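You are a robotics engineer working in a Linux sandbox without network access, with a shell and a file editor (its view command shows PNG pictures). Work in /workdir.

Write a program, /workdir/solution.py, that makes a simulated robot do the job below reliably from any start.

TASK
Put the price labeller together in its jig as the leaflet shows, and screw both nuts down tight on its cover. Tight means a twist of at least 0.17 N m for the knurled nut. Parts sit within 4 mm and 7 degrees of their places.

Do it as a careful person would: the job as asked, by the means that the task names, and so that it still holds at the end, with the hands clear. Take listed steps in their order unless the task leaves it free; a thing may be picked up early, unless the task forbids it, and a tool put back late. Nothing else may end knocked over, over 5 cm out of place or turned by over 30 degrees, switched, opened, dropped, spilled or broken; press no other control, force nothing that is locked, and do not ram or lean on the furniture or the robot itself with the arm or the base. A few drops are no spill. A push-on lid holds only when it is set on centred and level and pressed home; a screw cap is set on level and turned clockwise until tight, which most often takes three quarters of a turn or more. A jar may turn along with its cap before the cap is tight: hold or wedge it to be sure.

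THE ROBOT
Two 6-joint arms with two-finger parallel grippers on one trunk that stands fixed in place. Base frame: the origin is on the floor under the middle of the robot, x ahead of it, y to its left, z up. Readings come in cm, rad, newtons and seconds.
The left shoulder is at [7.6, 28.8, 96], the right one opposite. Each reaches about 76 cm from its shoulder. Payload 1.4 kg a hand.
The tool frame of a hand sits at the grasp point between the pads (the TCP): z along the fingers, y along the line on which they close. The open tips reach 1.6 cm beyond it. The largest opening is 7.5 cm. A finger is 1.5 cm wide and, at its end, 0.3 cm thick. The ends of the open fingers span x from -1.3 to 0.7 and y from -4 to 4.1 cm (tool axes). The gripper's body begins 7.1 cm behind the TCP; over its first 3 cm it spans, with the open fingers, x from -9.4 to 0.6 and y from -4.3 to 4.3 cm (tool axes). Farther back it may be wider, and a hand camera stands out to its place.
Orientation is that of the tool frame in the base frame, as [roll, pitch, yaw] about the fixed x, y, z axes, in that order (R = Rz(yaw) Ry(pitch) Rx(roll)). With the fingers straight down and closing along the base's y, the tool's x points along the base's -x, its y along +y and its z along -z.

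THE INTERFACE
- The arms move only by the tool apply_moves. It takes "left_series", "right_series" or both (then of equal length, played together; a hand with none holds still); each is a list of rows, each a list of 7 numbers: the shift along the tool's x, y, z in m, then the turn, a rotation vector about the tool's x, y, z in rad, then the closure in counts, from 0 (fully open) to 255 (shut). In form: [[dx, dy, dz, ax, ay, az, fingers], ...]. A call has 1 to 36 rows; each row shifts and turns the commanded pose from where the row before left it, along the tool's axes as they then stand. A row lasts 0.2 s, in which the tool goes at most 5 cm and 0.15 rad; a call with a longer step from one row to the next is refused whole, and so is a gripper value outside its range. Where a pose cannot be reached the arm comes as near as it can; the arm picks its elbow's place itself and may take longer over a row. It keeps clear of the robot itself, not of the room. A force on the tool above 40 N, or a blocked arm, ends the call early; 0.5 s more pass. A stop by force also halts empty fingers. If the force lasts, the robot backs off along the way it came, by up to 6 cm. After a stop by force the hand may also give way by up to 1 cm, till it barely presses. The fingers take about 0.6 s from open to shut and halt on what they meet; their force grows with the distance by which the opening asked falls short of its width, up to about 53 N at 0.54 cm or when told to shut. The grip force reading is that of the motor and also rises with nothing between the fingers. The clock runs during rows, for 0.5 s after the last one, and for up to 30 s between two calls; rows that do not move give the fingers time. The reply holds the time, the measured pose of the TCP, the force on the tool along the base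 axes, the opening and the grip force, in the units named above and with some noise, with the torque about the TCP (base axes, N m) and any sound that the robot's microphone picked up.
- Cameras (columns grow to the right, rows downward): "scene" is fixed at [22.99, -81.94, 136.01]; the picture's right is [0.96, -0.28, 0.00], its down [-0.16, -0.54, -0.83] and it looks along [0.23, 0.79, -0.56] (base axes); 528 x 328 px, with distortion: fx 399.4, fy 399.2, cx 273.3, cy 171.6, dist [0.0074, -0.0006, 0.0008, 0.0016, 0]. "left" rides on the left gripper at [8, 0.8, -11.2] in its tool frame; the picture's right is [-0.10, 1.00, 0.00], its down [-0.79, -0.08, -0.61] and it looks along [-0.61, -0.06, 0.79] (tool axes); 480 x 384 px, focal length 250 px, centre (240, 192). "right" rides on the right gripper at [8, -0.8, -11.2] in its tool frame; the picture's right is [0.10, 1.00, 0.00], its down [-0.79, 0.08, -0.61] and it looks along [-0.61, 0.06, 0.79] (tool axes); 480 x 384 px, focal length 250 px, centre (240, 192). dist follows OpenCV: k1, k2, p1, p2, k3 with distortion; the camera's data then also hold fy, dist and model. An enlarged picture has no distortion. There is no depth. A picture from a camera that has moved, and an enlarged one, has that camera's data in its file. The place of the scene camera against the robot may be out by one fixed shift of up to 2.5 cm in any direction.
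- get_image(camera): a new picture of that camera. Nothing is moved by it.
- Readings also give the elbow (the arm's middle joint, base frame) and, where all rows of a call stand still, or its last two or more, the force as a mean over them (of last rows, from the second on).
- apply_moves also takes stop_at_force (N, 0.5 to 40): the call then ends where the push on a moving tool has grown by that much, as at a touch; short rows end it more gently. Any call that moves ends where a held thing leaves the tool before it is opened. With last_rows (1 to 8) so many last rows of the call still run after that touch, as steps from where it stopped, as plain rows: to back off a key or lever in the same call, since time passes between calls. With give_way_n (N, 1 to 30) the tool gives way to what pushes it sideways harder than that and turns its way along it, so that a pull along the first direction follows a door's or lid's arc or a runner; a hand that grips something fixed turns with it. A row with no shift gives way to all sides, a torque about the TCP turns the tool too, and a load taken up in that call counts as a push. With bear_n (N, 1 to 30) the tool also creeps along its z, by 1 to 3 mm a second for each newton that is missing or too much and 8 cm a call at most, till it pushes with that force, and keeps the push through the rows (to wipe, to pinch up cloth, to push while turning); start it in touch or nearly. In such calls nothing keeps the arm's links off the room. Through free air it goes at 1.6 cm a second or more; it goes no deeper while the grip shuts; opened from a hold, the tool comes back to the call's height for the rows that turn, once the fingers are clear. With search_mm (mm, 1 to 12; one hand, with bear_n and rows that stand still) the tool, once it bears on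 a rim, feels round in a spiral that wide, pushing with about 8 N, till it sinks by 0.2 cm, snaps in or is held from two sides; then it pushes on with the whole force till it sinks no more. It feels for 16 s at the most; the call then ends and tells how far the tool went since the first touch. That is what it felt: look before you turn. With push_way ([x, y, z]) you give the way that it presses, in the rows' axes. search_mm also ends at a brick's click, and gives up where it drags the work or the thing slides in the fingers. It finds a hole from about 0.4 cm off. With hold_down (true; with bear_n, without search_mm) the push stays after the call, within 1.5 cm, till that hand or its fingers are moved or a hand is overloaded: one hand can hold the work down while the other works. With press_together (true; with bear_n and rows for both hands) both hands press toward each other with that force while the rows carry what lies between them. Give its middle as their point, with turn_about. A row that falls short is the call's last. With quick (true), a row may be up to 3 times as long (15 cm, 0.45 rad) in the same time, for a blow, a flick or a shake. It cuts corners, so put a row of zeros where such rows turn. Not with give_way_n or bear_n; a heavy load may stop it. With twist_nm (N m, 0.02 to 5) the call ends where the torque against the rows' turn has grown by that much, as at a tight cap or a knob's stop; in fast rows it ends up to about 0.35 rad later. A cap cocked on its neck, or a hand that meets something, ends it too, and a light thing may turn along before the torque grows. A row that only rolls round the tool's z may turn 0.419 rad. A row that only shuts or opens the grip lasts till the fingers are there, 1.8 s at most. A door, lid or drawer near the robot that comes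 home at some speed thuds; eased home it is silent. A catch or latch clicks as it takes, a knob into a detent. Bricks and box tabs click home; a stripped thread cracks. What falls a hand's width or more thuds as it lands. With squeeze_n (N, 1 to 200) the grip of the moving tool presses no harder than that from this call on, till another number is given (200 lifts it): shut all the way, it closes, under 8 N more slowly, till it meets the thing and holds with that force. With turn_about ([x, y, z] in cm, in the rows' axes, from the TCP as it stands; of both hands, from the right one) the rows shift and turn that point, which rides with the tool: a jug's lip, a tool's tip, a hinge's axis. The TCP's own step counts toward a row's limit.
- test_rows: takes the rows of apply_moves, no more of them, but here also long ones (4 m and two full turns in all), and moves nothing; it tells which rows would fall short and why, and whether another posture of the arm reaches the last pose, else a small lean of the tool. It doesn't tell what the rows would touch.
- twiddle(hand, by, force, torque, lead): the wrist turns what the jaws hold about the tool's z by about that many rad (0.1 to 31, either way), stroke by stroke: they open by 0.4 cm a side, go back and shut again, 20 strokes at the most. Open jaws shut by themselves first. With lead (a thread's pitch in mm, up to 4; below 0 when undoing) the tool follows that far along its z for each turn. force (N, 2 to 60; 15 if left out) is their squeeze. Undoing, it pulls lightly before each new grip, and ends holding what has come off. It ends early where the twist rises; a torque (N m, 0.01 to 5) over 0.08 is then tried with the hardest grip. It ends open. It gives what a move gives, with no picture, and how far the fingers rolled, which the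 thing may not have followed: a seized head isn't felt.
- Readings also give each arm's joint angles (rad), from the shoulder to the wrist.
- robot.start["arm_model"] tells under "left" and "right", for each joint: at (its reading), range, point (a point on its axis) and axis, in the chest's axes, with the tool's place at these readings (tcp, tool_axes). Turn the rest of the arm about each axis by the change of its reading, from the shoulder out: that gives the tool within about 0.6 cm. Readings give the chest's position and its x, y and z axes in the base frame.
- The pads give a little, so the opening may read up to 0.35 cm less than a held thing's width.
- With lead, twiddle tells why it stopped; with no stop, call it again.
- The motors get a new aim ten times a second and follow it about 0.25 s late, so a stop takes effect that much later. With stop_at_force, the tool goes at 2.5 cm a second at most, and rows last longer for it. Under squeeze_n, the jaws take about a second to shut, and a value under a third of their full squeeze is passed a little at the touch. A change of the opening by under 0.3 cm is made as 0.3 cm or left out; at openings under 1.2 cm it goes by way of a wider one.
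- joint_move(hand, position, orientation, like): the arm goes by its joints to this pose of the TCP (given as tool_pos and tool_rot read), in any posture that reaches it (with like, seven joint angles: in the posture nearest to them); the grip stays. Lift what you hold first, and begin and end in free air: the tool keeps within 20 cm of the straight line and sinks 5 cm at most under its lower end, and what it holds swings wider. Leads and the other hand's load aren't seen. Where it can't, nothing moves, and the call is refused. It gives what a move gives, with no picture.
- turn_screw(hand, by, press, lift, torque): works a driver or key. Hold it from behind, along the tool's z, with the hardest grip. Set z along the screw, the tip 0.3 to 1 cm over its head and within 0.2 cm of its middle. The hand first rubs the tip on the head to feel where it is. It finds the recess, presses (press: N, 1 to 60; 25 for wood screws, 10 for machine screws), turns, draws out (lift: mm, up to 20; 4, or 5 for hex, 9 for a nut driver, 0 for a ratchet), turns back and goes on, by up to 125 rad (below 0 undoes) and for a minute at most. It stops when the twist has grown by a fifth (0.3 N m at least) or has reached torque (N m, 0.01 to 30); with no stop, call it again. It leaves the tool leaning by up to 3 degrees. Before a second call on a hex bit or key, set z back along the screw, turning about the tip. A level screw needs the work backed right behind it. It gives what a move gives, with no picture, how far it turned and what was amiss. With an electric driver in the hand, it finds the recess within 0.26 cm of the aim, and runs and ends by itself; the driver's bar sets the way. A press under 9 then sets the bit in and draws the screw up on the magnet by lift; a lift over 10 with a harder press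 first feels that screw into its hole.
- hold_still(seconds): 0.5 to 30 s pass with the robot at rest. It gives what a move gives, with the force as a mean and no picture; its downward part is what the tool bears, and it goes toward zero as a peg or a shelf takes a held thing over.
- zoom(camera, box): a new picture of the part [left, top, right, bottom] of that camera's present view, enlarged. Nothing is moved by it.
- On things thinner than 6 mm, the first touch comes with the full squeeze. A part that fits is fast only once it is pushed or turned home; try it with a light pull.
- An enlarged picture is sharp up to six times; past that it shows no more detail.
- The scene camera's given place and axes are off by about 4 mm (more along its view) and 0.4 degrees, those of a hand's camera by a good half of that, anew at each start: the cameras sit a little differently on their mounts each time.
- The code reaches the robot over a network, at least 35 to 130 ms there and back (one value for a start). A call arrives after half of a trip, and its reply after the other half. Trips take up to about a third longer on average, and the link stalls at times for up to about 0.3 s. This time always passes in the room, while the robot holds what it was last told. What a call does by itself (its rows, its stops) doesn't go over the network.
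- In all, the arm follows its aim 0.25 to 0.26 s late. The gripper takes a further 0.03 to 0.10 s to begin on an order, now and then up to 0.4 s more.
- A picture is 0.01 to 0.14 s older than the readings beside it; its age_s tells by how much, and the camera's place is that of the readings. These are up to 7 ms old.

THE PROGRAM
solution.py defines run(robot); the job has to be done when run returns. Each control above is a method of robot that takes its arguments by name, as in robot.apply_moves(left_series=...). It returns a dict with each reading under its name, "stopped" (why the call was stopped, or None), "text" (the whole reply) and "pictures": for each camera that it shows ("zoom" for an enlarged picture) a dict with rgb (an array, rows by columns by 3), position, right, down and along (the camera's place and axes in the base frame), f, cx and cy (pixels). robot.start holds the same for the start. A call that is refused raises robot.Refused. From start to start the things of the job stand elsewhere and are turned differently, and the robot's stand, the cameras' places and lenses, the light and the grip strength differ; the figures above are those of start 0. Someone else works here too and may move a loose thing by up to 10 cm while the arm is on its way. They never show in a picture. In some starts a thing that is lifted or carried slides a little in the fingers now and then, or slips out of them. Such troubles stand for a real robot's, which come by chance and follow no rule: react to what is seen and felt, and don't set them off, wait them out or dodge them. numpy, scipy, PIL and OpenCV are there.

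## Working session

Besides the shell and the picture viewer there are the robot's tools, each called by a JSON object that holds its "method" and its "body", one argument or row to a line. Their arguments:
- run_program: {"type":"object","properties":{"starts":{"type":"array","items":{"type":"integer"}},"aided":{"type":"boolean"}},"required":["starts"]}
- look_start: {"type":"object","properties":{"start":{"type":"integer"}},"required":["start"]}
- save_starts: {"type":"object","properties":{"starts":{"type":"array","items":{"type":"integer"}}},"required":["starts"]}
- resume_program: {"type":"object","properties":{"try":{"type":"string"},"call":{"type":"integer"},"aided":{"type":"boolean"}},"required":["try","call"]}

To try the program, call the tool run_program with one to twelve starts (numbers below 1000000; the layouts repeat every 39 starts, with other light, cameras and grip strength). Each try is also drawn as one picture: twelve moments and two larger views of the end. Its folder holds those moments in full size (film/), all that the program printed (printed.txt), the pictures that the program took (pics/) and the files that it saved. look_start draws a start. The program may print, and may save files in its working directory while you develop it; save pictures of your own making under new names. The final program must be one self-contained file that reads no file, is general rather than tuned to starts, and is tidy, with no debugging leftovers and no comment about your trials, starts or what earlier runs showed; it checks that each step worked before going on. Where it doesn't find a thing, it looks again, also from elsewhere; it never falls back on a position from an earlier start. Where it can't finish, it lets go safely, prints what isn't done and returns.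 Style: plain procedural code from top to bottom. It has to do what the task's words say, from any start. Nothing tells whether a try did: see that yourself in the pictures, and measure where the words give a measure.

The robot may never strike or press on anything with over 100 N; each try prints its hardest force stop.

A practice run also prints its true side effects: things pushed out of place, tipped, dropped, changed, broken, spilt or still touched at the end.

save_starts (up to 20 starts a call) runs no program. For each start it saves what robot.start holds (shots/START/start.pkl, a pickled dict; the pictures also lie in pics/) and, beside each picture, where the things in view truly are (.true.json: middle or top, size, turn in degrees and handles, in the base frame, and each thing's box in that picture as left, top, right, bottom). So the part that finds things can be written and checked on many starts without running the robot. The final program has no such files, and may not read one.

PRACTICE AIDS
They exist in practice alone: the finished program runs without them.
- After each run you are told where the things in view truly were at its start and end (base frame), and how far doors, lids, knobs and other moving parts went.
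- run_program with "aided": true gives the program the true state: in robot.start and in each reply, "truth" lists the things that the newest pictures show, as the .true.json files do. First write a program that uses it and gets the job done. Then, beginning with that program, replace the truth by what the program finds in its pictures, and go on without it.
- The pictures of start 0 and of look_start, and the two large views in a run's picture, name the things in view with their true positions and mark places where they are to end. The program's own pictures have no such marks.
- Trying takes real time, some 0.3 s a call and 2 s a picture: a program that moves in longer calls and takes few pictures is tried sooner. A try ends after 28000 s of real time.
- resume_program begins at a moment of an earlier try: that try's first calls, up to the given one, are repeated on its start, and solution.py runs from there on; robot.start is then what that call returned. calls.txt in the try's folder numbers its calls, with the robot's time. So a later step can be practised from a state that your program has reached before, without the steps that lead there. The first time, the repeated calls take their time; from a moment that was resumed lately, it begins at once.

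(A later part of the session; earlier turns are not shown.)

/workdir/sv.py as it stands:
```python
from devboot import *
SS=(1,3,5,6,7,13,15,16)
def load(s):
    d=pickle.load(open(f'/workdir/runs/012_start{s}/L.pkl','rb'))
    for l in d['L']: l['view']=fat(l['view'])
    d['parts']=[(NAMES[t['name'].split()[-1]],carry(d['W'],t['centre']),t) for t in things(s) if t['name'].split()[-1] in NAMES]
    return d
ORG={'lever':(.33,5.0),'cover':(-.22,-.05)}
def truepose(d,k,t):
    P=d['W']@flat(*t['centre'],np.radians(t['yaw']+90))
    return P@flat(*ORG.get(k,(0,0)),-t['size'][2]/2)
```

```bash
cd /workdir; cat src/a_geometry.py src/b_shapes.py
```

```text
"""Put the price labeller together in its jig and tighten both nuts.

Lengths are in cm, angles in rad unless a name says degrees. Poses are 4 x 4 matrices in the base frame.
"""
import cv2
import numpy as np
from scipy import ndimage
from scipy.optimize import least_squares
from scipy.spatial import ConvexHull
from scipy.spatial.transform import Rotation

HANDS = ("left", "right")
UP = np.array([0.0, 0.0, 1.0])


# ---------------------------------------------------------------- geometry

def turn(vector):
    return cv2.Rodrigues(np.asarray(vector, float))[0]


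def turn_vector(rotation):
    return Rotation.from_matrix(rotation).as_rotvec()


def frame(position=(0, 0, 0), rotation=None):
    pose = np.eye(4)
    pose[:3, 3] = position
    if rotation is not None:
        pose[:3, :3] = rotation
    return pose


def flat(x, y, z, yaw=0.0):
    return frame((x, y, z), turn((0, 0, yaw)))


def inverse(pose):
    return frame(-pose[:3, :3].T @ pose[:3, 3], pose[:3, :3].T)


def carry(pose, points):
    return np.asarray(points, float) @ pose[:3, :3].T + pose[:3, 3]


def shifted(pose, shift):
    return frame(pose[:3, 3] + shift, pose[:3, :3])


def nudged(pose, step, pivot):
    """The pose shifted by step[:3] and turned by step[3:] about the pivot."""
    rotation = turn(step[3:])
    return frame(pivot + step[:3] - rotation @ pivot, rotation) @ pose


def difference(pose, other):
    """Shift and turn that lead from the other pose to this one."""
    return np.r_[pose[:3, 3] - other[:3, 3], turn_vector(pose[:3, :3] @ other[:3, :3].T)]


def unit(vector):
    return vector / np.maximum(np.linalg.norm(vector, axis=-1, keepdims=True), 1e-9)


def squared_up(matrix):
    left, _, right = np.linalg.svd(np.asarray(matrix, float))
    return left @ right


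def heading(pose):
    return np.arctan2(pose[1, 0], pose[0, 0])


def lean(pose):
    return np.arccos(np.clip(pose[2, 2], -1, 1))


def wrapped(angle, period=2 * np.pi):
    return (angle + period / 2) % period - period / 2


# ---------------------------------------------------------------- shapes as edges and convex solids

def new_shape():
    return {"points": np.zeros((0, 3)), "tangents": np.zeros((0, 3)), "barrels": [], "solids": [], "paint": {}}


def add_line(shape, start, end, step=0.3, margin=0.1):
    start, end = np.array(start, float), np.array(end, float)
    length = np.linalg.norm(end - start)
    margin = min(margin, 0.3 * length)
    along = np.linspace(margin, length - margin, max(2, int(length / step)))
    tangent = (end - start) / length
    shape["points"] = np.vstack([shape["points"], start + along[:, None] * tangent])
    shape["tangents"] = np.vstack([shape["tangents"], np.tile(tangent, (len(along), 1))])


def add_loop(shape, corners, z, step=0.3, margin=0.1):
    for start, end in zip(corners, np.roll(corners, -1, axis=0)):
        add_line(shape, (*start, z), (*end, z), step, margin)


def add_ring(shape, x, y, radius, z, count=24):
    angle = np.arange(count) * 2 * np.pi / count
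    spokes = np.c_[np.cos(angle), np.sin(angle), 0 * angle]
    shape["points"] = np.vstack([shape["points"], (x, y, z) + radius * spokes])
    shape["tangents"] = np.vstack([shape["tangents"], np.cross(UP, spokes)])


def prism(corners, low, high):
    """Planes (outward normal, offset) of an upright convex prism."""
    corners = np.array(corners, float)
    sides = np.roll(corners, -1, axis=0) - corners
    normals = unit(np.c_[sides[:, 1], -sides[:, 0]])
    normals *= np.sign(np.sum(normals * (corners - corners.mean(0)), 1))[:, None]
    walls = np.c_[normals, np.zeros(len(corners)), -np.sum(normals * corners, 1)]
    return np.vstack([walls, (0, 0, 1, -high), (0, 0, -1, low)])


def rectangle(x0, x1, y0, y1):
    return np.array([(x0, y0), (x1, y0), (x1, y1), (x0, y1)], float)


def disc(x, y, radius, count=12):
    angle = np.arange(count) * 2 * np.pi / count
    return np.c_[x + radius * np.cos(angle), y + radius * np.sin(angle)]


def add_block(shape, corners, low, high, step=0.3):
    add_loop(shape, corners, high, step)
    add_loop(shape, corners, low, step)
    shape["solids"].append(prism(corners, low, high))


def add_post(shape, x, y, radius, low, high, chamfer=(0.0, 0.0), count=24):
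    """An upright cylinder whose top may be chamfered by (inward, downward)."""
    shoulder = high - chamfer[1]
    add_ring(shape, x, y, radius, low, count)
    add_ring(shape, x, y, radius, shoulder, count)
    shape["barrels"].append((x, y, radius, low, shoulder))
    shape["solids"].append(prism(disc(x, y, radius), low, shoulder))
    if chamfer[1]:
        add_ring(shape, x, y, radius - chamfer[0], high, count)
        shape["solids"].append(prism(disc(x, y, radius - 0.7 * chamfer[0]), shoulder - 0.1, high))


def add_paint(shape, colour, places, z):
    shape["paint"][colour] = np.vstack([shape["paint"].get(colour, np.zeros((0, 3))), [(*at, z) for at in places]])


def hull(points):
    return np.unique(ConvexHull(np.array(points, float)).equations.round(6), axis=0)


def inset(corners, distance):
    """An anticlockwise outline moved inward."""
    sides = unit(np.roll(corners, -1, axis=0) - corners)
    after = np.c_[-sides[:, 1], sides[:, 0]]
    before = np.roll(after, 1, axis=0)
    return corners + distance * (after + before) / (1 + np.sum(after * before, 1))[:, None]


def placed(solids, pose):
    back = inverse(pose)
    return [planes @ back for planes in solids]


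def hidden(points, eye, solids, grow=-0.02):
    """Which points the solids hide from the eye."""
    rays = eye - points
    length = np.linalg.norm(rays, axis=1)
    rays = rays / length[:, None]
    covered = np.zeros(len(points), bool)
    for planes in solids:
        height = points @ planes[:, :3].T + planes[:, 3] - grow
        rate = rays @ planes[:, :3].T
        crossing = -height / np.where(np.abs(rate) < 1e-9, 1e-9, rate)
        entry = np.where(rate < -1e-9, crossing, 0).max(1)
        leave = np.minimum(np.where(rate >= -1e-9, crossing, np.inf).min(1), length)
        covered |= leave > entry + 0.01
    return covered


def clearance(points, solids):
    """How far the points stay from the solids, at least."""
    if not len(points) or not len(solids):
        return np.inf
    planes = np.vstack(solids)
    firsts = np.cumsum([0] + [len(solid) for solid in solids[:-1]])
    return np.maximum.reduceat(planes[:, :3] @ points.T + planes[:, 3:], firsts, axis=0).min()


# ---------------------------------------------------------------- the labeller (frame: middle of the jig, on the table)

OUTLINE = np.array([(-4.795, -1.496), (-0.596, -2.133), (-0.586, -11.31), (1.629, -11.92), (3.758, -11.314),
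                    (3.751, -2.106), (5.238, -0.506), (5.238, 10.717), (3.835, 12.021), (-2.985, 12.021),
                    (-4.795, 10.515)])
FLOOR, RIM = 1.64, 3.0
LEVER_PIN, WHEEL_PIN, ROLLER_PIN, HUB = (-3.171, 0.299), (-2.575, 5.297), (-2.581, 9.295), (1.618, 1.701)
STUDS = ((3.62, 10.6), (1.6, -10.2))
POCKET, CRADLE = (1.41, 7.69), (1.594, -5.495)
JIG_PEGS = ((-5.32, 1.494), (-5.323, 7.496), (-1.118, -5.498), (1.636, -12.46), (0.419, 12.541), (5.755, 1.506),
            (5.75, 7.493), (4.275, -7.488))


def jig_shape():
    shape = new_shape()
    add_loop(shape, rectangle(-6.911, 6.915, -13.919, 13.912), 1.178, 0.7, 0.5)
    add_loop(shape, rectangle(-5.556, -2.178, -10.008, -6.508), 1.587, 0.5)
    for peg in JIG_PEGS:
        add_post(shape, *peg, 0.496, 1.18, 2.309, (0.129, 0.265), 10)
    return shape


def case_shape():
    shape = jig_shape()
    inner = inset(OUTLINE, 0.343)
    for k in range(len(OUTLINE)):
        a, b, c, d = OUTLINE[k - 1], OUTLINE[k], inner[k - 1], inner[k]
        if k == 1:
            a, c = a + 0.58 * (b - a), c + 0.58 * (d - c)
        for start, end, z in ((a, b, RIM), (c, d, RIM), (a, b, 1.257), (c, d, FLOOR)):
            add_line(shape, (*start, z), (*end, z), 0.35, 0.4)
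        shape["solids"].append(prism([a, b, d, c], 1.2, RIM))
    for pin, radius, chamfer in ((LEVER_PIN, 0.29, 0.103), (WHEEL_PIN, 0.271, 0.095), (ROLLER_PIN, 0.19, 0.062)):
        add_post(shape, *pin, radius, FLOOR, 3.8, (chamfer, 0.178), 10)
    add_post(shape, *HUB, 1.234, FLOOR, 3.615, (0.137, 0.244))
    for stud in STUDS:
        add_post(shape, *stud, 0.567, FLOOR, 4.0, count=14)
        add_post(shape, *stud, 0.293, 4.0, 5.2, (0.085, 0.094), 10)
    outer = rectangle(-2.186, 2.186, -1.595, 1.595) + POCKET
    lip = inset(outer, 0.232)
    for k in range(4):
        shape["solids"].append(prism([outer[k - 1], outer[k], lip[k], lip[k - 1]], FLOOR, 2.28))
    for corners, z in ((outer, 2.28), (lip, 2.28), (outer, 1.67), (inset(outer, 0.37), 1.67)):
        add_loop(shape, corners, z, 0.35, 0.3)
    add_cradle(shape, CRADLE, FLOOR, 3.38)
    return shape


def add_cradle(shape, middle, low, high):
    for end in (-1, 1):
        for side in (-1, 1):
            add_block(shape, rectangle(0.68, 0.98, 1.18, 1.83) * (side, end) + middle, low, high - 0.1)
        shape["solids"].append(prism(rectangle(-0.68, 0.68, 1.18, 1.83) * (1, end) + middle, low, high - 0.78))
        add_block(shape, rectangle(-0.625, 0.625, 2.13, 2.43) * (1, end) + middle, low, high)


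# ---------------------------------------------------------------- the parts (frames: as they sit in the case, z from below)

def ring_shape(radius, height, hole, colour):
    shape = new_shape()
    add_post(shape, 0, 0, radius, 0, height, count=48)
    for z in (0, height):
        add_ring(shape, 0, 0, hole, z, 20)
    add_paint(shape, colour, disc(0, 0, 0.4 * hole + 0.6 * radius), height - 0.1)
    return shape


def roll_shape():
    shape = ring_shape(2.793, 2.18, 1.486, "pale")
    add_ring(shape, 0, 0, 1.3, 2.18, 20)
    add_paint(shape, "brown", disc(0, 0, 1.36), 2.18)
    return shape


def head_shape():
    shape = new_shape()
    add_block(shape, rectangle(-1.77, 1.77, -1.175, 1.175), 0.03, 1.57, 0.2)
    shape["barrels"] += [(x, y, 0.1, 0.1, 1.47) for x, y in rectangle(-1.67, 1.67, -1.075, 1.075)]
    add_post(shape, 0.882, 0, 0.658, 1.57, 2.165)
    add_loop(shape, rectangle(-1.38, -0.451, -1.046, 1.046), 1.57, 0.2)
    add_paint(shape, "dark", [(x, y) for x in (-1.5, -0.5, 0.5, 1.5) for y in (-0.95, 0.95)], 0.3)
    add_paint(shape, "dark", [(-0.15, -0.9), (-0.15, 0.9), (1.5, -0.95), (1.5, 0.95)], 1.5)
    add_paint(shape, "pale", disc(0.882, 0, 0.3, 6), 2.165)
    return shape


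def lever_shape():
    shape = new_shape()
    add_post(shape, 0, 0, 0.898, 0, 1.96, count=30)
    for z in (0, 1.96):
        add_ring(shape, 0, 0, 0.35, z, 16)
    back = np.array([(0.496, -0.8), (0.221, -5.0), (-0.482, -11.03)])
    front = np.array([(-0.58, -0.8), (-0.879, -4.96), (-1.6, -10.75)])
    for z in (0.02, 1.94):
        add_line(shape, (*back[2], z), (*front[2], z), 0.1, 0.35)
    for k in (0, 1):
        for side in (back, front):
            for z in (0.02, 1.94):
                add_line(shape, (*side[k], z), (*side[k + 1], z), 0.3, 0.15 + 0.2 * k)
        shape["solids"].append(prism([back[k], back[k + 1], front[k + 1], front[k]], 0.02, 1.94))
        add_paint(shape, "grey", np.linspace(back[k] + front[k], back[k + 1] + front[k + 1], 7)[:-1] / 2, 1.0)
    return shape


def spring_shape():
    shape = new_shape()
    shape["rod"] = (0.56, 1.93, 0.6)
    for y in (-2, -1, 0, 1, 2):
        around = disc(0, 0.6, 0.6, 8)
        shape["points"] = np.vstack([shape["points"], np.insert(around, 1, y, axis=1)])
    shape["solids"].append(hull((shape["points"] - 0.6 * UP) * 0.85 + 0.6 * UP))
    add_paint(shape, "coil", [(x, y) for x in (-0.25, 0.25) for y in np.linspace(-1.6, 1.6, 7)], 0.6)
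    add_paint(shape, "plain", [(x, y) for x in (-0.95, 0.95) for y in (-1.6, -0.5, 0.5, 1.6)] + [(0, -2.5), (0, 2.5)], 0.6)
    return shape


def cover_shape():
    shape = new_shape()
    for z in (0.09, 1.245):
        add_loop(shape, inset(OUTLINE, -0.016), z, 0.4, 0.45)
    shape["solids"] += [prism(OUTLINE[[0, 1, 5, 6, 7, 8, 9, 10]], 0, 1.245), prism(OUTLINE[1:6], 0, 1.245)]
    add_post(shape, 1.62, 1.69, 2.504, 1.245, 2.5, (0.2, 0.21), 36)
    for stud in STUDS:
        add_ring(shape, *stud, 0.33, 1.245, 14)
    add_paint(shape, "orange", inset(OUTLINE, 0.8), 1.245)
    return shape


# ---------------------------------------------------------------- what else stands on the table, and the hand

def board_shape(pegs):
    shape = new_shape()
    add_block(shape, rectangle(-15, 15, -10, 10), 0, 0.78, 1.0)
    for x, y, radius in pegs:
        add_post(shape, x, y, radius, 0.8, 1.7, count=8)
    return shape


def parts_board_shape():
    shape = board_shape([(-11.3, 5.4, 0.25), (2.8, -5, 0.2), (10.2, -5, 0.25), (9.8, 4.5, 1.2)])
    add_cradle(shape, (-5.2, -0.3), 0.8, 2.4)
    return shape


def leaflet_shape():
    shape = new_shape()
    face = np.array([(0, -21, 0), (0, 21, 0), (14, 21, 26.5), (14, -21, 26.5)])
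    for start, end in zip(face, np.roll(face, -1, axis=0)):
        add_line(shape, start, end, 1.2)
    shape["solids"].append(hull(np.vstack([face, face * (0, 1, 0) + (19.3, 0, 0)])))
    return shape


def finger_corners(side, opening):
    """Corners of a finger's cross-sections, from its tip backward."""
    return [[(x, side * (opening / 2 + y), z) for x in (far, 0.7) for y in (0, thick)]
            for z, far, thick in ((1.6, -0.45, 0.24), (-1.2, -3.7, 0.66), (-3.8, -7.6, 1.75), (-6.5, -9.6, 2.9))]


def hand_shape(opening):
    shape = new_shape()
    for side in (-1, 1):
        sections = np.array(finger_corners(side, opening))
        for near, far, step in zip(sections, sections[1:], (0.3, 1, 1.5)):
            shape["solids"].append(hull(np.vstack([near, far])))
            for start, end in zip(near, far):
                add_line(shape, start, end, step, 0)
        add_line(shape, sections[0, 0], sections[0, 2], 0.25, 0)
    bodies = ([(x, y, z) for x in (-9.6, 0.8) for y in (-4.4, 4.4) for z in (-6.5, -10)],
              [(x, y, z) for x, y in disc(-4.4, 0, 3.6, 8) for z in (-10, -20)],
              [(x, y, z) for x, z in ((8.7, -10.65), (10.3, -12), (9, -13.8), (7.1, -12.3)) for y in (-2.3, 2.3)])
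    shape["points"] = np.vstack([shape["points"], *bodies])
    shape["solids"] += [hull(body) for body in bodies]
    return shape


def fingertips_shape(opening):
    """The edges of the fingers that the hand's own camera sees."""
    shape = new_shape()
    for side in (-1, 1):
        tip, inner, outer = ([(0.7, side * (opening / 2 + y), z) for y, z in line] for line in (
            ((0.03, 1.56), (0.2, 1.58)), ((0, 1.35), (0, -1.2)), ((0.24, 1.35), (0.65, -1.15), (1.38, -2.95))))
        for start, end, step in ((*tip, 0.02), (*inner, 0.2), (*outer[:2], 0.12), (*outer[1:], 0.12)):
            add_line(shape, start, end, step, 0.02)
    return shape


CASE, LEAFLET = case_shape(), leaflet_shape()
BOARDS = parts_board_shape(), board_shape([(-5, 6.3, 0.25), (5, 6.3, 0.25)])
SHAPES = {"print head": head_shape(), "ink roller": ring_shape(0.748, 2.0, 0.304, "purple"),
          "feed wheel": ring_shape(1.279, 1.98, 0.401, "blue"), "lever": lever_shape(), "spring": spring_shape(),
          "label roll": roll_shape(), "cover": cover_shape(), "nut": ring_shape(1.175, 1.193, 0.389, "yellow")}
```

```bash
cd /workdir; cat src/c_fit.py src/d_arm.py
```

```text
# ---------------------------------------------------------------- fitting a shape to pictures

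def project(view, points):
    seen = carry(inverse(view["pose"]), points)
    return seen[..., :2] / np.maximum(seen[..., 2:], 1e-3) * view["f"] + view["centre"]


def sample(image, pixels):
    pixels = (pixels - 0.5).astype(np.float32)
    return cv2.remap(image, pixels[..., 0], pixels[..., 1], cv2.INTER_LINEAR, borderMode=cv2.BORDER_REPLICATE)


def in_picture(view, pixels, border=0):
    height, width = view["rgb"].shape[:2]
    return np.all((pixels > border) & (pixels < (width - border, height - border)), axis=-1)


def rod_outline(radius, half, height, eye):
    """The contour of a rod that lies along y."""
    away, towards = np.hypot(eye[0], eye[2] - height), np.arctan2(eye[2] - height, eye[0])
    graze = np.arccos(min(1.0, radius / away))
    marks = [(towards + side * graze, y, 0) for side in (-1, 1) for y in np.linspace(0.2 - half, half - 0.2, 18)]
    for end in (-half, half):
        facing = (eye[1] - end) * end > 0
        marks += [(towards + facing * np.pi + angle, end, 1) for angle in np.linspace(-1.1, 1.1, 14)]
    angle, y, across = np.transpose(marks)
    return (np.c_[radius * np.cos(angle), y, height + radius * np.sin(angle)],
            np.c_[-across * np.sin(angle), 1 - across, across * np.cos(angle)])


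def outline(shape, eye):
    """The shape's edges and the contours of its round parts, in its own frame."""
    if "rod" in shape:
        return rod_outline(*shape["rod"], eye)
    points, tangents = [shape["points"]], [shape["tangents"]]
    for x, y, radius, low, high in shape["barrels"]:
        away = np.hypot(eye[0] - x, eye[1] - y)
        bearing = np.arctan2(eye[1] - y, eye[0] - x)
        for side in (-1, 1):
            angle = bearing + side * np.arccos(min(1.0, radius / away))
            z = np.linspace(low, high, 10)[1:-1]
            points.append(np.c_[0 * z + x + radius * np.cos(angle), 0 * z + y + radius * np.sin(angle), z])
            tangents.append(np.tile(UP, (len(z), 1)))
    return np.vstack(points), np.vstack(tangents)


def visible_edges(shape, pose, view, blockers):
    eye = view["pose"][:3, 3]
    own_eye = carry(inverse(pose), eye)
    points, tangents = outline(shape, own_eye)
    world = carry(pose, points)
    keep = np.flatnonzero(in_picture(view, project(view, world), 4) & ((world - eye) @ view["pose"][:3, 2] > 2))
    keep = keep[~hidden(points[keep], own_eye, [] if "rod" in shape else shape["solids"])]
    keep = keep[~hidden(world[keep], eye, view["blockers"] + list(blockers), grow=0.08)]
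    return keep, points[keep], tangents[keep]


def edge_strength(view, pixels, normals, reach):
    """How strong an edge is at each offset along each normal, from 0 to 1."""
    offsets = np.arange(-reach - 1, reach + 2)
    across = pixels[:, None] + offsets[None, :, None] * normals[:, None]
    along = np.c_[-normals[:, 1], normals[:, 0]][:, None]
    colours = sum(sample(view["smooth"], across + k * along) for k in (-2, -1, 0, 1, 2)) / 5
    change = np.linalg.norm(colours[:, 2:] - colours[:, :-2], axis=2)
    return change / (change + 0.12 * colours[:, 1:-1].max(2) + 6)


def edge_terms(view, pose, points, tangents, pivot):
    """Pixels and normals of edge points, and how a step of the pose moves them along these normals."""
    world = carry(pose, points)
    pixels = project(view, world)
    along = unit(project(view, world + 0.01 * tangents @ pose[:3, :3].T) - pixels)
    normals = np.c_[-along[:, 1], along[:, 0]]
    seen = carry(inverse(view["pose"]), world)
    slope = np.c_[normals, -np.sum(normals * seen[:, :2], 1) / seen[:, 2]] * view["f"] / seen[:, 2:]
    slope = slope @ view["pose"][:3, :3].T
    return pixels, normals, np.c_[slope, np.cross(world - pivot, slope)]


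def nearest_edges(strength, width):
    """Offset and strength of the likeliest edge on each profile."""
    reach = strength.shape[1] // 2
    offsets = np.arange(-reach, reach + 1)
    peaks = np.zeros_like(strength)
    inner = strength[:, 1:-1]
    peaks[:, 1:-1] = inner * (inner >= strength[:, :-2]) * (inner > strength[:, 2:]) * (inner > 0.17)
    best = np.clip(np.argmax(peaks * np.exp(-0.5 * (offsets / width) ** 2), 1), 1, 2 * reach - 1)
    rows = np.arange(len(best))
    before, at, after = (s / (1 - s) for s in (strength[rows, best + k] for k in (-1, 0, 1)))
    return offsets[best] + 0.5 * (before - after) / np.minimum(before - 2 * at + after, -1e-6), peaks[rows, best]


def coarse_step(terms, information, reach):
    """The step of the pose that lays most edge points on edges, by an annealed random search."""
    random = np.random.default_rng(0)
    mean, spread = np.zeros(6), np.linalg.inv(information)
    for blur in (0.3, 0.2, 0.14, 0.1, 0.07, 0.05):
        steps = mean + random.standard_normal((500, 6)) @ np.linalg.cholesky(spread).T
        score = np.zeros(len(steps))
        for strength, slope in terms:
            half = strength.shape[1] // 2
            soft = ndimage.maximum_filter1d(strength, 1 + 2 * int(0.5 * blur * half * min(1, 0.8 / reach)), axis=1)
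            soft = ndimage.gaussian_filter1d(soft, max(0.5, 0.4 * blur * half * min(1, 0.8 / reach)), axis=1)
            soft[:, [0, -1]] = np.median(soft)
            index = np.clip(np.rint(slope @ steps.T).astype(int) + half, 0, 2 * half)
            score += np.take_along_axis(soft, index, 1).sum(0)
        best = steps[np.argsort(-score)[:30]]
        mean, spread = best.mean(0), 1.3 * np.cov(best.T) + 0.03 * spread
    return best[0]


def fit_shape(shape, pose, views, spread, reach=0.5, pivot=None, blockers=(), axes=np.eye(3)):
    """Move the shape onto the edges in the views.

    The spread is the uncertainty of the given pose: three shifts and three turns about the pivot, along the
    given axes. Gives the pose, the share of its visible edges that the views bear out, and their number.
    """
    start = pose
    pivot = pose[:3, 3] if pivot is None else pivot
    both = np.kron(np.eye(2), axes)
    information = both @ np.diag(1 / np.square(spread)) @ both.T
    widths = [width for width in (reach, reach / 2.5) if width > 0.2] + [0.15, 0.08, 0.05, 0.03]
    for width in widths:
        if width >= 0.08:
            edges = [(view, *visible_edges(shape, pose, view, blockers)[1:]) for view in views]
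            edges = [entry for entry in edges if len(entry[1]) > 3]
            if not edges:
                return pose, 0.0, 0
        terms, slopes, offsets, strengths, scales = [], [], [], [], []
        for view, points, tangents in edges:
            pixels, normals, slope = edge_terms(view, pose, points, tangents, pivot)
            per_cm = np.median(np.linalg.norm(slope[:, :3], axis=1))
            soft = max(width * per_cm, 1.2)
            strength = edge_strength(view, pixels, normals, int(soft if width > 0.2 else 2 * soft) + 2)
            offset, peak = nearest_edges(strength, soft)
            terms.append((strength, slope))
            slopes.append(slope)
            offsets.append(offset)
            strengths.append(peak)
            scales.append(np.full(len(offset), max(0.4 * soft, 0.6)))
        if width > 0.2:
            pose = nudged(pose, coarse_step(terms, information * (reach / width) ** 2, width), pivot)
            continue
        slope, offset, peak, scale = (np.concatenate(part) for part in (slopes, offsets, strengths, scales))
        moved = np.r_[carry(pose @ inverse(start), pivot) - pivot, difference(pose, start)[3:]]
        step = np.zeros(6)
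        for _ in range(5):
            weight = peak / (1 + ((offset - slope @ step) / scale) ** 2) ** 2 / (2 * scale) ** 2
            step = np.linalg.solve((slope.T * weight) @ slope + information,
                                   (slope.T * weight) @ offset - information @ moved)
        pose = nudged(pose, step, pivot)
    return pose, np.mean((np.abs(offset - slope @ step) < 2 * scale) & (peak > 0.25)), len(offset)


# ---------------------------------------------------------------- the arms

SHOULDER, UPPER_ARM, FOREARM, WRIST_DROP = 2.0, 26.4, (24.5, 6.0), 7.4
WRIST_TO_TCP = np.array([4.4, 0.0, 16.63])
FINGERS_DOWN = np.diag([-1.0, 1.0, -1.0])
FRICTION = np.array([0.0025, 0.006, 0.006, 0.005, 0.004, 0.004])

# Errors of the readings: joint zeros (6), sag (4), place of the arm (3), its lean (2), camera on its mount (6).
USUAL_ERRORS = np.r_[np.zeros(6), 0.01, 0.004, 0.016, 0.008, np.zeros(11)]
ERROR_SPREAD = np.r_[[0.012] * 3, [0.06] * 3, [0.006] * 4, [1.2] * 3, [0.008] * 2, [0.2] * 3, [0.004] * 3]


def hand_turn(yaw, pitch):
    """Fingers closing level, seen from the camera's side toward the yaw, leaning away from it by the pitch."""
    return turn((0, 0, yaw)) @ turn((0, -pitch, 0)) @ FINGERS_DOWN


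def chain(arm, angles):
    """Tool pose for the angles swing, shoulder, elbow, wrist, side and roll."""
    swing, shoulder, elbow, wrist, side, roll = angles
    fore = shoulder + elbow - np.pi / 2
    hand = fore + wrist - np.pi / 2
    out = (SHOULDER + UPPER_ARM * np.sin(shoulder) + FOREARM[0] * np.cos(fore) + FOREARM[1] * np.sin(fore)
           - WRIST_DROP * np.sin(hand))
    high = (UPPER_ARM * np.cos(shoulder) - FOREARM[0] * np.sin(fore) + FOREARM[1] * np.cos(fore)
            - WRIST_DROP * np.cos(hand))
    rotation = turn((0, 0, swing)) @ turn((0, hand, 0)) @ turn((side, 0, 0)) @ turn((0, 0, roll)) @ FINGERS_DOWN
    return frame(arm["base"] + (out * np.cos(swing), out * np.sin(swing), high) + rotation @ WRIST_TO_TCP, rotation)


def unchain(arm, pose):
    """Angles for a tool pose; the elbow's is negative where the arm is too short."""
    x, y, z = pose[:3, 3] - pose[:3, :3] @ WRIST_TO_TCP - arm["base"]
    swing = np.arctan2(y, x)
    rest = turn((0, 0, -swing)) @ pose[:3, :3] @ FINGERS_DOWN
    hand, side, roll = np.arctan2(rest[0, 2], rest[2, 2]), -np.arcsin(rest[1, 2]), np.arctan2(rest[1, 0], rest[1, 1])
    out, high = np.hypot(x, y) - SHOULDER + WRIST_DROP * np.sin(hand), z + WRIST_DROP * np.cos(hand)
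    fore = np.hypot(*FOREARM)
    cosine = (out ** 2 + high ** 2 - UPPER_ARM ** 2 - fore ** 2) / (2 * UPPER_ARM * fore)
    bend = np.arccos(np.clip(cosine, -1, 1))
    shoulder = np.arctan2(out, high) - np.arctan2(fore * np.sin(bend), UPPER_ARM + fore * np.cos(bend))
    elbow = bend + np.arctan2(FOREARM[1], FOREARM[0])
    return np.array([swing, shoulder, elbow if cosine < 1 else -cosine, hand + np.pi - shoulder - elbow, side, roll])


def joint_errors(errors, angles):
    _, shoulder, elbow, wrist, side, _ = angles
    fore = np.sin(shoulder + elbow)
    sag = np.array([(np.sin(shoulder) + fore) / 2, fore, np.sin(shoulder + elbow + wrist), -np.sin(side)])
    return errors[:6] + np.r_[0, errors[6:10] * sag, 0]


def stand(arm, errors):
    return nudged(np.eye(4), np.r_[errors[10:15], 0], arm["base"])


def true_tool(arm, angles, errors):
    return stand(arm, errors) @ chain(arm, angles + joint_errors(errors, angles)) @ frame(arm["pads"])


def true_mount(arm, errors):
    return frame(errors[15:18] - arm["pads"], turn(errors[18:21])) @ arm["mount"]


def angles_for(arm, pose):
    """The readings at which the tool truly has this pose."""
    angles = unchain(arm, arm["unstand"] @ pose @ frame(-arm["pads"]))
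    return angles - joint_errors(arm["errors"], angles)


def slack(arm, angles):
    """How far the nearest joint is from where the arm stops being usable."""
    return min(np.min(angles - arm["low"]), np.min(arm["high"] - angles))


def reachable(arm, pose, spare=0.0):
    camera = carry(pose, arm["mount"][:3, 3]) - arm["base"]
    wrist = carry(pose, -WRIST_TO_TCP) - arm["base"]
    return (min(np.hypot(*camera[:2]) + 3, np.hypot(*wrist[:2])) > 14
            and slack(arm, angles_for(arm, pose)) > spare)


def tool(arm):
    return true_tool(arm, arm["angles"], arm["errors"])


def camera_pose(picture):
    return frame(picture["position"], squared_up(np.c_[picture["right"], picture["down"], picture["along"]]))


def read_pose(reply, name):
    return frame(reply[name + "_tool_pos"], Rotation.from_euler("xyz", reply[name + "_tool_rot"]).as_matrix())


def new_arm(robot, name):
    model = robot.start["arm_model"][name]
    limits = np.array(model["range"])
    picture = robot.start["pictures"][name]
    arm = {
        "robot": robot, "name": name, "side": 1 if name == "left" else -1,
        "base": np.r_[model["point"][0][:2], model["point"][1][2]] + robot.start["chest position"],
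        "low": np.array([-1.6, limits[1, 0], 0.45, limits[4, 0], -1.3, limits[6, 0] + 0.05]),
        "high": np.array([1.6, limits[1, 1], limits[3, 1] - 0.1, limits[4, 1] - 0.03, 1.3, limits[6, 1] - 0.05]),
        "mount": inverse(read_pose(robot.start, name)) @ camera_pose(picture),
        "focal": picture["f"], "centre": np.array([picture["cx"], picture["cy"]], float),
        "errors": USUAL_ERRORS.copy(), "unstand": np.eye(4), "pads": np.zeros(3), "sightings": [],
        "friction": FRICTION.copy(), "closure": 0, "squeeze": 200, "in_step": False,
    }
    take_readings(arm, robot.start)
    arm["command"] = arm["angles"].copy()
    return arm


def take_readings(arm, reply):
    name = arm["name"]
    arm["angles"] = unchain(arm, read_pose(reply, name))
    arm["width"] = reply[name + "_width"]
    arm["force"] = np.array(reply[name + "_contact_force"], float)
    arm["torque"] = np.array(reply[name + "_wrist_torque"], float)


def calibrate(arm, jig, anchored):
    """Fit the errors of the readings to the camera poses that the case gave away. Gives the jig's pose."""
    def residuals(values):
        errors, place = USUAL_ERRORS + values[3:] * ERROR_SPREAD, jig @ flat(*values[:2], 0, values[2])
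        mount = true_mount(arm, errors)
        misses = np.array([difference(true_tool(arm, angles, errors) @ mount, place @ camera)
                           for angles, camera in arm["sightings"]]) / np.repeat([0.07, 0.002], 3)
        misses /= (1 + np.mean(misses ** 2, 1, keepdims=True) / 9) ** 0.25
        return np.r_[misses.ravel(), values[3:], values[:3] * (1e5 if anchored else 0.1)]

    values = least_squares(residuals, np.r_[0, 0, 0, (arm["errors"] - USUAL_ERRORS) / ERROR_SPREAD], max_nfev=15).x
    arm["errors"] = USUAL_ERRORS + values[3:] * ERROR_SPREAD
    arm["unstand"] = inverse(stand(arm, arm["errors"]))
    return jig if anchored else jig @ flat(*values[:2], 0, values[2])


def play(arm, path, rest=1, **options):
    """Command the joints through a path of angles, one row each. Tells why the call was stopped, if it was."""
    rows, pose = [], chain(arm, arm["command"])
    for angles in path:
        step = inverse(pose) @ chain(arm, angles)
        pose = pose @ step
        rows.append([*map(float, step[:3, 3] / 100), *map(float, turn_vector(step[:3, :3])), arm["closure"]])
    rows += [[0.0] * 6 + [arm["closure"]]] * rest
    for first in range(0, len(rows), 36):
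        reply = arm["robot"].apply_moves(**{arm["name"] + "_series": rows[first:first + 36]}, **options)
        take_readings(arm, reply)
        if reply["stopped"]:
            arm["command"], arm["in_step"] = arm["angles"].copy(), False
            return reply["stopped"]
    if len(path):
        arm["command"] = np.array(path[-1])
    return None


def resume_command(arm):
    """In free air, give the arm a command that is known, after a stop has changed it."""
    pose = chain(arm, arm["angles"])
    swing, shoulder, elbow, wrist, side, roll = arm["angles"]
    like = [-arm["side"] * swing, shoulder, 0, elbow, wrist, np.pi / 2 + arm["side"] * side, arm["side"] * roll]
    command = arm["angles"].copy()
    try:
        take_readings(arm, arm["robot"].joint_move(
            hand=arm["name"], position=pose[:3, 3].tolist(), like=[float(angle) for angle in like],
            orientation=Rotation.from_matrix(pose[:3, :3]).as_euler("xyz").tolist()))
    except arm["robot"].Refused:
        return
    arm["command"], arm["in_step"] = command, True


def paced(arm, corners, speed):
    """Rows along a path of angles, at up to this many cm a row, easing in and out."""
    poses = [chain(arm, angles) for angles in corners]
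    steps = np.array([difference(after, before) for before, after in zip(poses, poses[1:])])
    cost = np.maximum(np.linalg.norm(steps[:, :3], axis=1) / speed,
                      np.linalg.norm(steps[:, 3:], axis=1) / min(0.13, 0.06 * speed))
    done = np.r_[0, np.cumsum(cost + 1e-6)]
    if done[-1] < 1:
        return [corners[-1]]
    pace = np.r_[0.5, np.ones(int(np.ceil(done[-1])) - 1), 0.7, 0.3]
    marks = np.cumsum(pace) / pace.sum() * done[-1]
    return list(np.array([np.interp(marks, done, joint) for joint in np.transpose(corners)]).T)


def between(start, end, share):
    step = difference(end, start) * share
    return frame(start[:3, 3] + step[:3], turn(step[3:]) @ start[:3, :3])


def move(arm, goal, speed=2.5, **options):
    """Go straight to the pose, with each joint commanded beyond it by as much as its friction holds it back."""
    start, before = tool(arm), arm["angles"].copy()
    count = 1 + int(np.linalg.norm(difference(goal, start) * np.repeat([1, 15], 3)) / 1.5)
    corners, lead, last = [arm["command"]], arm["command"] - before, before
    for share in np.arange(1, count + 1) / count:
        angles = angles_for(arm, between(start, goal, share))
        angles[2] = max(angles[2], 0.3)
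        way = angles - last
        lead = np.where(np.abs(way) > 0.0006, arm["friction"] * np.sign(way),
                        np.clip(lead, -0.6 * arm["friction"], 0.6 * arm["friction"]))
        corners.append(angles + lead)
        last = angles
    return play(arm, paced(arm, corners, speed), **options)


def settle(arm, goal, within=0.05, tries=6):
    """Move to the pose in free air and correct until the readings agree with it."""
    target = angles_for(arm, goal)
    for _ in range(tries):
        way = target - arm["angles"]
        if move(arm, goal):
            return False
        trailing = np.sign(way) * (arm["command"] - arm["angles"])
        learned = np.clip(trailing + 0.0003 * (np.abs(target - arm["angles"] - way) < 0.0004), 0.3 * FRICTION,
                          3 * FRICTION)
        arm["friction"] += np.where(np.abs(way) > 0.0006, 0.6 * (learned - arm["friction"]), 0)
        if np.linalg.norm(tool(arm)[:3, 3] - goal[:3, 3]) < within:
            return True
    return False


def swing(arm, goal, speed=4.0):
    """Go to the pose by the joints, no lower than its ends."""
    if not arm["in_step"]:
        resume_command(arm)
    start, end = arm["command"], angles_for(arm, goal)
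    heights = chain(arm, start)[2, 3], chain(arm, end)[2, 3]
    corners = []
    for share in np.linspace(0, 1, 25):
        angles = start + share * (end - start)
        pose = chain(arm, angles)
        raised = unchain(arm, shifted(pose, max(0.0, np.interp(share, (0, 1), heights) - pose[2, 3]) * UP))
        corners.append(raised if slack(arm, raised) > 0 else angles)
    return play(arm, paced(arm, corners, speed))


def set_fingers(arm, opening, squeeze=200):
    arm["closure"], arm["squeeze"] = int(np.clip(round(255 * (1 - opening / 7.5)), 0, 255)), squeeze
    return play(arm, [], rest=3, squeeze_n=squeeze)


# ---------------------------------------------------------------- pictures

def eye_of(arm, pose=None):
    """The whole field of the hand's camera, now or at a tool pose."""
    pose = tool(arm) if pose is None else pose
    return {"pose": pose @ true_mount(arm, arm["errors"]), "f": arm["focal"], "centre": arm["centre"]}


def look(arm, at=None, margin=8):
    """A picture from the hand's camera, enlarged to the given points if there are any."""
    view, size = eye_of(arm), 2 * arm["centre"]
    if at is None:
        picture = arm["robot"].get_image(camera=arm["name"])["pictures"][arm["name"]]
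    else:
        pixels = np.clip(project(view, at), 0, size)
        part = size * np.clip(np.max((np.ptp(pixels, axis=0) + 2 * margin) / size), 1 / 6, 1)
        corner = np.clip((pixels.min(0) + pixels.max(0) - part) / 2, 0, size - part)
        box = [int(round(value)) for value in (*corner, *(corner + part))]
        picture = arm["robot"].zoom(camera=arm["name"], box=box)["pictures"]["zoom"]
    rgb = np.ascontiguousarray(picture["rgb"])
    view.update(rgb=rgb, smooth=cv2.GaussianBlur(rgb.astype(np.float32), (0, 0), 0.7), f=picture["f"],
                centre=np.array([picture["cx"], picture["cy"]], float),
                blockers=placed(hand_shape(arm["width"])["solids"][:-1], tool(arm)))
    v, u = np.mgrid[4:rgb.shape[0]:8, 4:rgb.shape[1]:8]
    rays = np.c_[(np.c_[u.ravel(), v.ravel()] - view["centre"]) / view["f"], np.ones(u.size)]
    covered = hidden(carry(view["pose"], 25 * rays), view["pose"][:3, 3], view["blockers"], grow=0.25)
    view["free"] = cv2.resize((~covered).reshape(u.shape).astype(np.float32), rgb.shape[1::-1])
    return view
```

```bash
cd /workdir; cat src/e_jig.py src/f_find.py; cat t10.py
```

```text
# ---------------------------------------------------------------- finding the jig, and learning the arms' errors from it

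TABLE = 74.0


def top_view(view, corner, size, height, per_cm):
    """The picture as seen from above on a level plane (rows along x), and which of it the camera sees."""
    x, y = np.meshgrid(*(start + (np.arange(int(span * per_cm)) + 0.5) / per_cm for start, span in zip(corner, size)),
                       indexing="ij")
    points = np.dstack([x, y, 0 * x + height])
    pixels = project(view, points)
    return sample(view["smooth"], pixels), in_picture(view, pixels, 1) & (sample(view["free"], pixels) > 0.99)


def is_orange(rgb):
    red, green, blue = np.moveaxis(rgb, -1, 0)
    return (red > 50) & (green < 0.68 * red) & (blue < 0.5 * red)


def filled(corners, pose, half, per_cm):
    """A square mask, half cm each way, of an outline at a pose."""
    mask = np.zeros((2 * int(half * per_cm) + 1,) * 2, np.float32)
    points = (corners @ pose[:2, :2].T + pose[:2, 3]) * per_cm + int(half * per_cm)
    return cv2.fillPoly(mask, [np.rint(points[:, ::-1] * 16).astype(np.int32)], 1, shift=4)


def guess_jig(view):
    """Where the picture shows the case's orange outline on a dark plate."""
    corner, per_cm = np.array([10.0, -55.0]), 2
    rgb, seen = top_view(view, corner, (90, 110), TABLE + 2, per_cm)
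    orange = (is_orange(rgb) & seen).astype(np.float32)
    dark = ((rgb.max(2) < 0.7 * np.median(rgb.max(2)[seen])) & seen).astype(np.float32) * (1 - orange)
    best = (0, None)
    for yaw in np.radians(np.arange(-180, 180, 8)):
        case = filled(OUTLINE, flat(0, 0, 0, yaw), 16, per_cm)
        plate = filled(rectangle(-7, 7, -14, 14), flat(0, 0, 0, yaw), 16, per_cm) - case
        match = (cv2.filter2D(orange, -1, case / case.sum()) * cv2.filter2D(dark, -1, plate / plate.sum()))
        at = np.unravel_index(match.argmax(), match.shape)
        best = max(best, (match[at], flat(*(corner + (np.array(at) + 0.5) / per_cm), TABLE, yaw)), key=lambda b: b[0])
    return best[1] if best[0] > 0.15 else None


def pose_facing(arm, target, yaw, pitch, distance, ahead=0.28):
    """The tool pose that has the target at this distance from the camera, in the free part of the picture."""
    rotation = hand_turn(yaw, pitch)
    seen = arm["mount"][:3, 3] * (1, 0, 1) + distance * np.array([-np.sin(ahead), 0, np.cos(ahead)])
    return frame(target - rotation @ seen, rotation)


def bearing(arm, point):
    return np.arctan2(point[1] - arm["base"][1], point[0] - arm["base"][0])


def viewpoint(arm, target, distance, aside=0.0, pitch=0.0, lowest=TABLE + 9):
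    """The reachable pose that comes nearest to facing the target in this way."""
    options = [(abs(more) + 0.6 * abs(less * aside) + abs(np.log(farther)), more, less, farther)
               for more in np.arange(0, 0.95, 0.07) for less in (0, 0.25, 0.5, 0.75, 1) for farther in (1, 1.15, 1.35, 0.87)]
    for _, more, less, farther in sorted(options):
        pose = pose_facing(arm, target, bearing(arm, target) + aside * (1 - less), pitch + more, distance * farther)
        if pose[2, 3] > lowest and reachable(arm, pose, 0.08):
            return pose
    return None


def case_corners(jig):
    return carry(jig, [(x, y, z) for x, y in OUTLINE for z in (1, 5)])


def sight_case(arm, jig, doubt, shape=CASE):
    """Where the case is by this arm's reckoning, from a new picture. Doubt is the camera's error in rad."""
    view = look(arm, case_corners(jig), 8 + 250 * doubt)
    eye = view["pose"][:3, 3]
    distance = np.linalg.norm(eye - jig[:3, 3])
    for share in (1, 0.4, 2):
        spread = share * doubt * np.repeat([12, 1], 3)
        pose, score, _ = fit_shape(shape, jig, [view], spread, 1.5 * share * doubt * distance, eye)
        pose, score, count = fit_shape(shape, pose, [view], np.repeat([0.4, 0.02], 3), 0.4)
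        if score > 0.62 and count > 200:
            arm["sightings"].append((arm["angles"].copy(), inverse(pose) @ view["pose"]))
            return pose
    return None


def park(arm):
    swing(arm, frame(arm["base"] + (19, 13 * arm["side"], 4), hand_turn(0.5 * arm["side"], 0.1)))


def find_jig(arm):
    """Look over the table until the case shows."""
    for x, y, aside in ((48, 0, 0.5), (48, -12, 0.0), (48, 12, 0.7), (58, 0, 0.3), (38, 0, 0.3)):
        swing(arm, viewpoint(arm, np.array([x, y * -arm["side"], TABLE]), 40, aside * arm["side"]))
        view = look(arm)
        guess = guess_jig(view)
        if guess is not None:
            pose = fit_shape(CASE, guess, [view], [1.5, 1.5, 1.5, 0.06, 0.06, 0.06], 2.0)[0]
            pose = sight_case(arm, pose, 0.02)
            if pose is not None:
                return flat(*pose[:2, 3], TABLE, heading(pose))
    return None


def learn_errors(arm, jig, anchored):
    """Look at the case from all round. Gives the jig's pose, or None if too few of the looks fitted."""
    jig = calibrate(arm, jig, anchored)
    middle = carry(jig, (0, 0, 2))
    for distance, aside, pitch in ((32, 0.4, 0.1), (30, -0.3, 0), (27, -1.2, 0), (25, -1.7, -0.1), (36, -0.8, 0.5),
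                                   (34, 0, 0.8), (34, 0.7, 0.55), (25, 1.5, 0), (24, 0.6, -0.1), (26, 0.1, 0.45)):
        pose = viewpoint(arm, middle, distance, aside * arm["side"], pitch)
        if pose is not None and not swing(arm, pose):
            if sight_case(arm, jig, 0.05 / len(arm["sightings"]) ** 0.8) is not None:
                jig = calibrate(arm, jig, anchored)
    return jig if len(arm["sightings"]) > 5 else None


def sight_fingers(arm):
    """Set the tool's frame on the fingertips as the camera sees them."""
    shape = fingertips_shape(arm["width"])
    view = dict(look(arm, carry(tool(arm), shape["points"])), blockers=[])
    pose, score, _ = fit_shape(shape, tool(arm), [view], [0.12, 0.12, 0.12, 1e-4, 1e-4, 1e-4], 0.3)
    if score > 0.6:
        arm["pads"] += (inverse(tool(arm)) @ pose)[:3, 3]

# ---------------------------------------------------------------- recognising the parts

def ramp(value, low, high):
    return np.clip((value - low) / (high - low), 0, 1)


def coils(view, point):
    """How much each pixel looks like the close turns of the spring, if these are as far away as the point."""
    per_cm = view["f"] / np.linalg.norm(point - view["pose"][:3, 3])
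    light = np.log(view["smooth"].mean(2) + 25)
    brush = cv2.getStructuringElement(cv2.MORPH_ELLIPSE, (2 * int(0.19 * per_cm) + 3,) * 2)
    stripes = cv2.morphologyEx(light, cv2.MORPH_CLOSE, brush) - cv2.morphologyEx(light, cv2.MORPH_OPEN, brush)
    stripes = cv2.morphologyEx(cv2.morphologyEx(stripes, cv2.MORPH_OPEN, brush), cv2.MORPH_CLOSE, brush)
    return cv2.GaussianBlur(ramp(stripes, 0.08, 0.3), (0, 0), 0.03 * per_cm)


def colours(view, point):
    """How much each pixel looks like each colour, against the picture's own greys."""
    if "colours" not in view:
        red, green, blue = np.moveaxis(np.log(view["smooth"] + 4), 2, 0)
        warm, cool, light = red - green, blue - green, np.log(view["smooth"].mean(2) + 4)
        greys = (np.abs(warm) < 0.35) & (np.abs(cool) < 0.35) & (view["free"] > 0.99)
        if greys.sum() > 500:
            warm, cool, light = (values - np.median(values[greys]) for values in (warm, cool, light))
        neutral = ramp(np.maximum(np.abs(warm), np.abs(cool)), 0.35, 0.22)
        coil = coils(view, point)
        view["colours"] = {
            "blue": ramp(cool - warm, 0.35, 0.6) * ramp(warm, -0.05, -0.2),
            "purple": ramp(cool, 0.25, 0.45) * ramp(warm, 0.05, 0.2),
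            "yellow": ramp(cool, -0.4, -0.6) * ramp(warm, 0.55, 0.42),
            "orange": ramp(warm, 0.3, 0.45) * ramp(cool, -0.2, -0.4),
            "brown": ramp(warm - cool, 0.1, 0.3), "pale": neutral * ramp(light, -0.15, 0.1),
            "dark": neutral * ramp(light, -0.3, -0.6), "grey": neutral * ramp(light, 0.05, -0.25),
            "coil": coil * neutral, "plain": 1 - coil}
    return view["colours"]


def plan_layers(view, middle, half, per_cm):
    """Edges (by direction) and colours as seen from above, at a few heights over the table."""
    layers = []
    for height in TABLE + 0.4 + 0.8 * np.arange(4):
        steps = (np.arange(2 * int(half * per_cm) + 1) - int(half * per_cm)) / per_cm
        x, y = np.meshgrid(middle[0] + steps, middle[1] + steps, indexing="ij")
        pixels = project(view, np.dstack([x, y, 0 * x + height]))
        soft = cv2.GaussianBlur(view["smooth"], (0, 0), 0.3 * view["f"] / per_cm / (view["pose"][2, 3] - TABLE))
        seen = (in_picture(view, pixels, 3) & (sample(view["free"], pixels) > 0.99)).astype(np.float32)
        rgb = sample(soft, pixels)
        down, across = np.gradient(rgb, axis=(0, 1))
        change = np.array([np.linalg.norm(np.cos(angle) * down + np.sin(angle) * across, axis=2)
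                           for angle in np.arange(8) * np.pi / 8], np.float32)
        change = np.maximum(change - 0.7 * np.roll(change, 4, axis=0), 0)
        edges = ndimage.grey_dilation(change / (change + 0.035 * rgb.max(2) + 1.5), size=(1, 2, 2)) * 0.6 \
            + 0.4 * change / (change + 0.035 * rgb.max(2) + 1.5)
        maps = {**dict(enumerate(edges)), **{name: sample(image, pixels) for name, image in colours(view, middle).items()}}
        layers.append({"height": height, "maps": {key: (image - 0.2) * seen + 0.2 for key, image in maps.items()}})
    return layers


def gathered(layers, eye, middle, points, keys, per_cm, reach):
    """The mean of the named maps at the points, for every shift of up to so many pixels."""
    total, size = 0.0, len(layers[0]["maps"][0])
    for point, key in zip(points, keys):
        layer = layers[int(np.clip(round((point[2] - layers[0]["height"]) / 0.8), 0, len(layers) - 1))]
        on_layer = point + (point - eye) * (layer["height"] - point[2]) / (point[2] - eye[2])
        row, column = np.clip(np.rint((on_layer - middle)[:2] * per_cm).astype(int) + size // 2 - reach,
                              0, size - 2 * reach - 1)
        total = total + layer["maps"][key][row:row + 2 * reach + 1, column:column + 2 * reach + 1]
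    return total / len(points)


def match(layers, view, shape, poses, middle, half, per_cm):
    """For each pose, the level shift that fits the picture best: (score, shifted pose), the best first."""
    eye, reach, found = view["pose"][:3, 3], int(half * per_cm), []
    for pose in poses:
        score = np.ones((2 * reach + 1,) * 2, np.float32)
        for name, points in shape["paint"].items():
            score *= gathered(layers, eye, middle, carry(pose, points), [name] * len(points), per_cm, reach) ** 0.7
        if score.max() < 0.4:
            continue
        if "rod" not in shape:
            own_eye = carry(inverse(pose), eye)
            points, tangents = outline(shape, own_eye)
            some = np.flatnonzero(~hidden(points, own_eye, shape["solids"]))
            some = some[np.linspace(0, len(some) - 1, min(len(some), 60)).astype(int)]
            points = carry(pose, points[some])
            normals = np.cross(points - eye, tangents[some] @ pose[:3, :3].T)
            keys = np.rint(np.arctan2(normals[:, 1], normals[:, 0]) * 8 / np.pi).astype(int) % 8
            score *= gathered(layers, eye, middle, points, keys, per_cm, reach) / 0.7
        row, column = np.unravel_index(score.argmax(), score.shape)
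        found.append((score.max(), shifted(pose, np.array([row - reach, column - reach, 0]) / per_cm)))
    return sorted(found, key=lambda entry: -entry[0])


def middle_of(kind, pose):
    points = SHAPES[kind]["points"]
    return carry(pose, (points.min(0) + points.max(0)) / 2)


def size_of(kind):
    return np.linalg.norm(np.ptp(SHAPES[kind]["points"], axis=0)[:2]) / 2


def resting_poses(kind, middle, height=TABLE + 0.4):
    """The ways in which the part may lie around this point."""
    ways = {"print head": [((0, 0, 0), 24)] + [(way, 12) for way in ((1.57, 0, 0), (-1.57, 0, 0), (0, 1.57, 0),
                                                                     (0, -1.57, 0), (0, 2.93, 0))],
            "lever": [((0, angle, 0), 72) for angle in (0, np.pi, 1.57, -1.57)],
            "cover": [((0, 0, 0), 120)], "spring": [((0, 0, 0), 24)],
            "nut": [((0, 0, 0), 1), ((0.7, 0, 0), 8), ((1.57, 0, 0), 12)]}
    poses = []
    for way, count in ways.get(kind, [((0, 0, 0), 1), ((1.57, 0, 0), 12)]):
        for yaw in np.arange(count) * 2 * np.pi / count:
            pose = flat(0, 0, 0, yaw) @ frame(rotation=turn(way))
            lowest = carry(pose, SHAPES[kind]["points"])[:, 2].min()
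            poses.append(shifted(pose, np.r_[(middle - middle_of(kind, pose))[:2], height - lowest]))
    return poses


def guesses(view, kinds, middle, half, per_cm=5):
    """Rough poses of parts of these kinds within so far of the point: (score, kind, pose)."""
    layers = plan_layers(view, middle, half + max(map(size_of, kinds)) + 2, per_cm)
    return [(score, kind, pose) for kind in kinds
            for score, pose in match(layers, view, SHAPES[kind], resting_poses(kind, middle), middle, half, per_cm)]


def fit_part(kind, pose, views, spread, reach, blockers=(), axes=np.eye(3), pivot=None):
    """The part's pose in the views, and how well its edges and colours bear it out."""
    shape, middle = SHAPES[kind], middle_of(kind, pose)
    edged = views
    if "rod" in shape:
        edged = [dict(view, smooth=np.dstack([colours(view, middle)["coil"] * 150] * 3)) for view in views]
    pose, score, count = fit_shape(shape, pose, edged, spread, reach, middle if pivot is None else pivot, blockers, axes)
    for name, points in shape["paint"].items():
        points, shares = carry(pose, points), []
        for view in views:
            pixels = project(view, points)
            shown = in_picture(view, pixels) & ~hidden(points, view["pose"][:3, 3], view["blockers"] + list(blockers), 0.1)
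            shares += list(sample(colours(view, middle)[name], pixels[None])[0][shown])
        score *= min(1.0, 1.4 * np.mean(shares)) if shares else 1.0
    return pose, score * (count > 12)
from sv import *
import time
for s in map(int,sys.argv[1:]):
    d=load(s);G=[];t=time.time()
    for l in d['L']:
        if l['tag']!='window': continue
        v=l['view'];v['free']=v['free']
        G+=guesses(v,list(SHAPES),l['c'],12)
    out=[]
    for k in SHAPES:
        P=[c for kk,c,_ in d['parts'] if kk==k];good=[0]*len(P);bad=(0,None)
        for sc,kk,p in G:
            if kk!=k: continue
            m=middle_of(k,p);e=[np.linalg.norm((m-c)[:2]) for c in P]
            if min(e)<1.5: good[np.argmin(e)]=max(good[np.argmin(e)],sc)
            elif min(e)>size_of(k)+1 and sc>bad[0]: bad=(sc,carry(inverse(d['jig']),m)[:2].round().astype(int).tolist())
        out.append(f"{k.split()[-1]} {' '.join(f'{g:.2f}' for g in good)}/{bad[0]:.2f}{bad[1] if bad[0]>.75*min(good) else ''}")
    print(s,round(time.time()-t),' | '.join(out))
```

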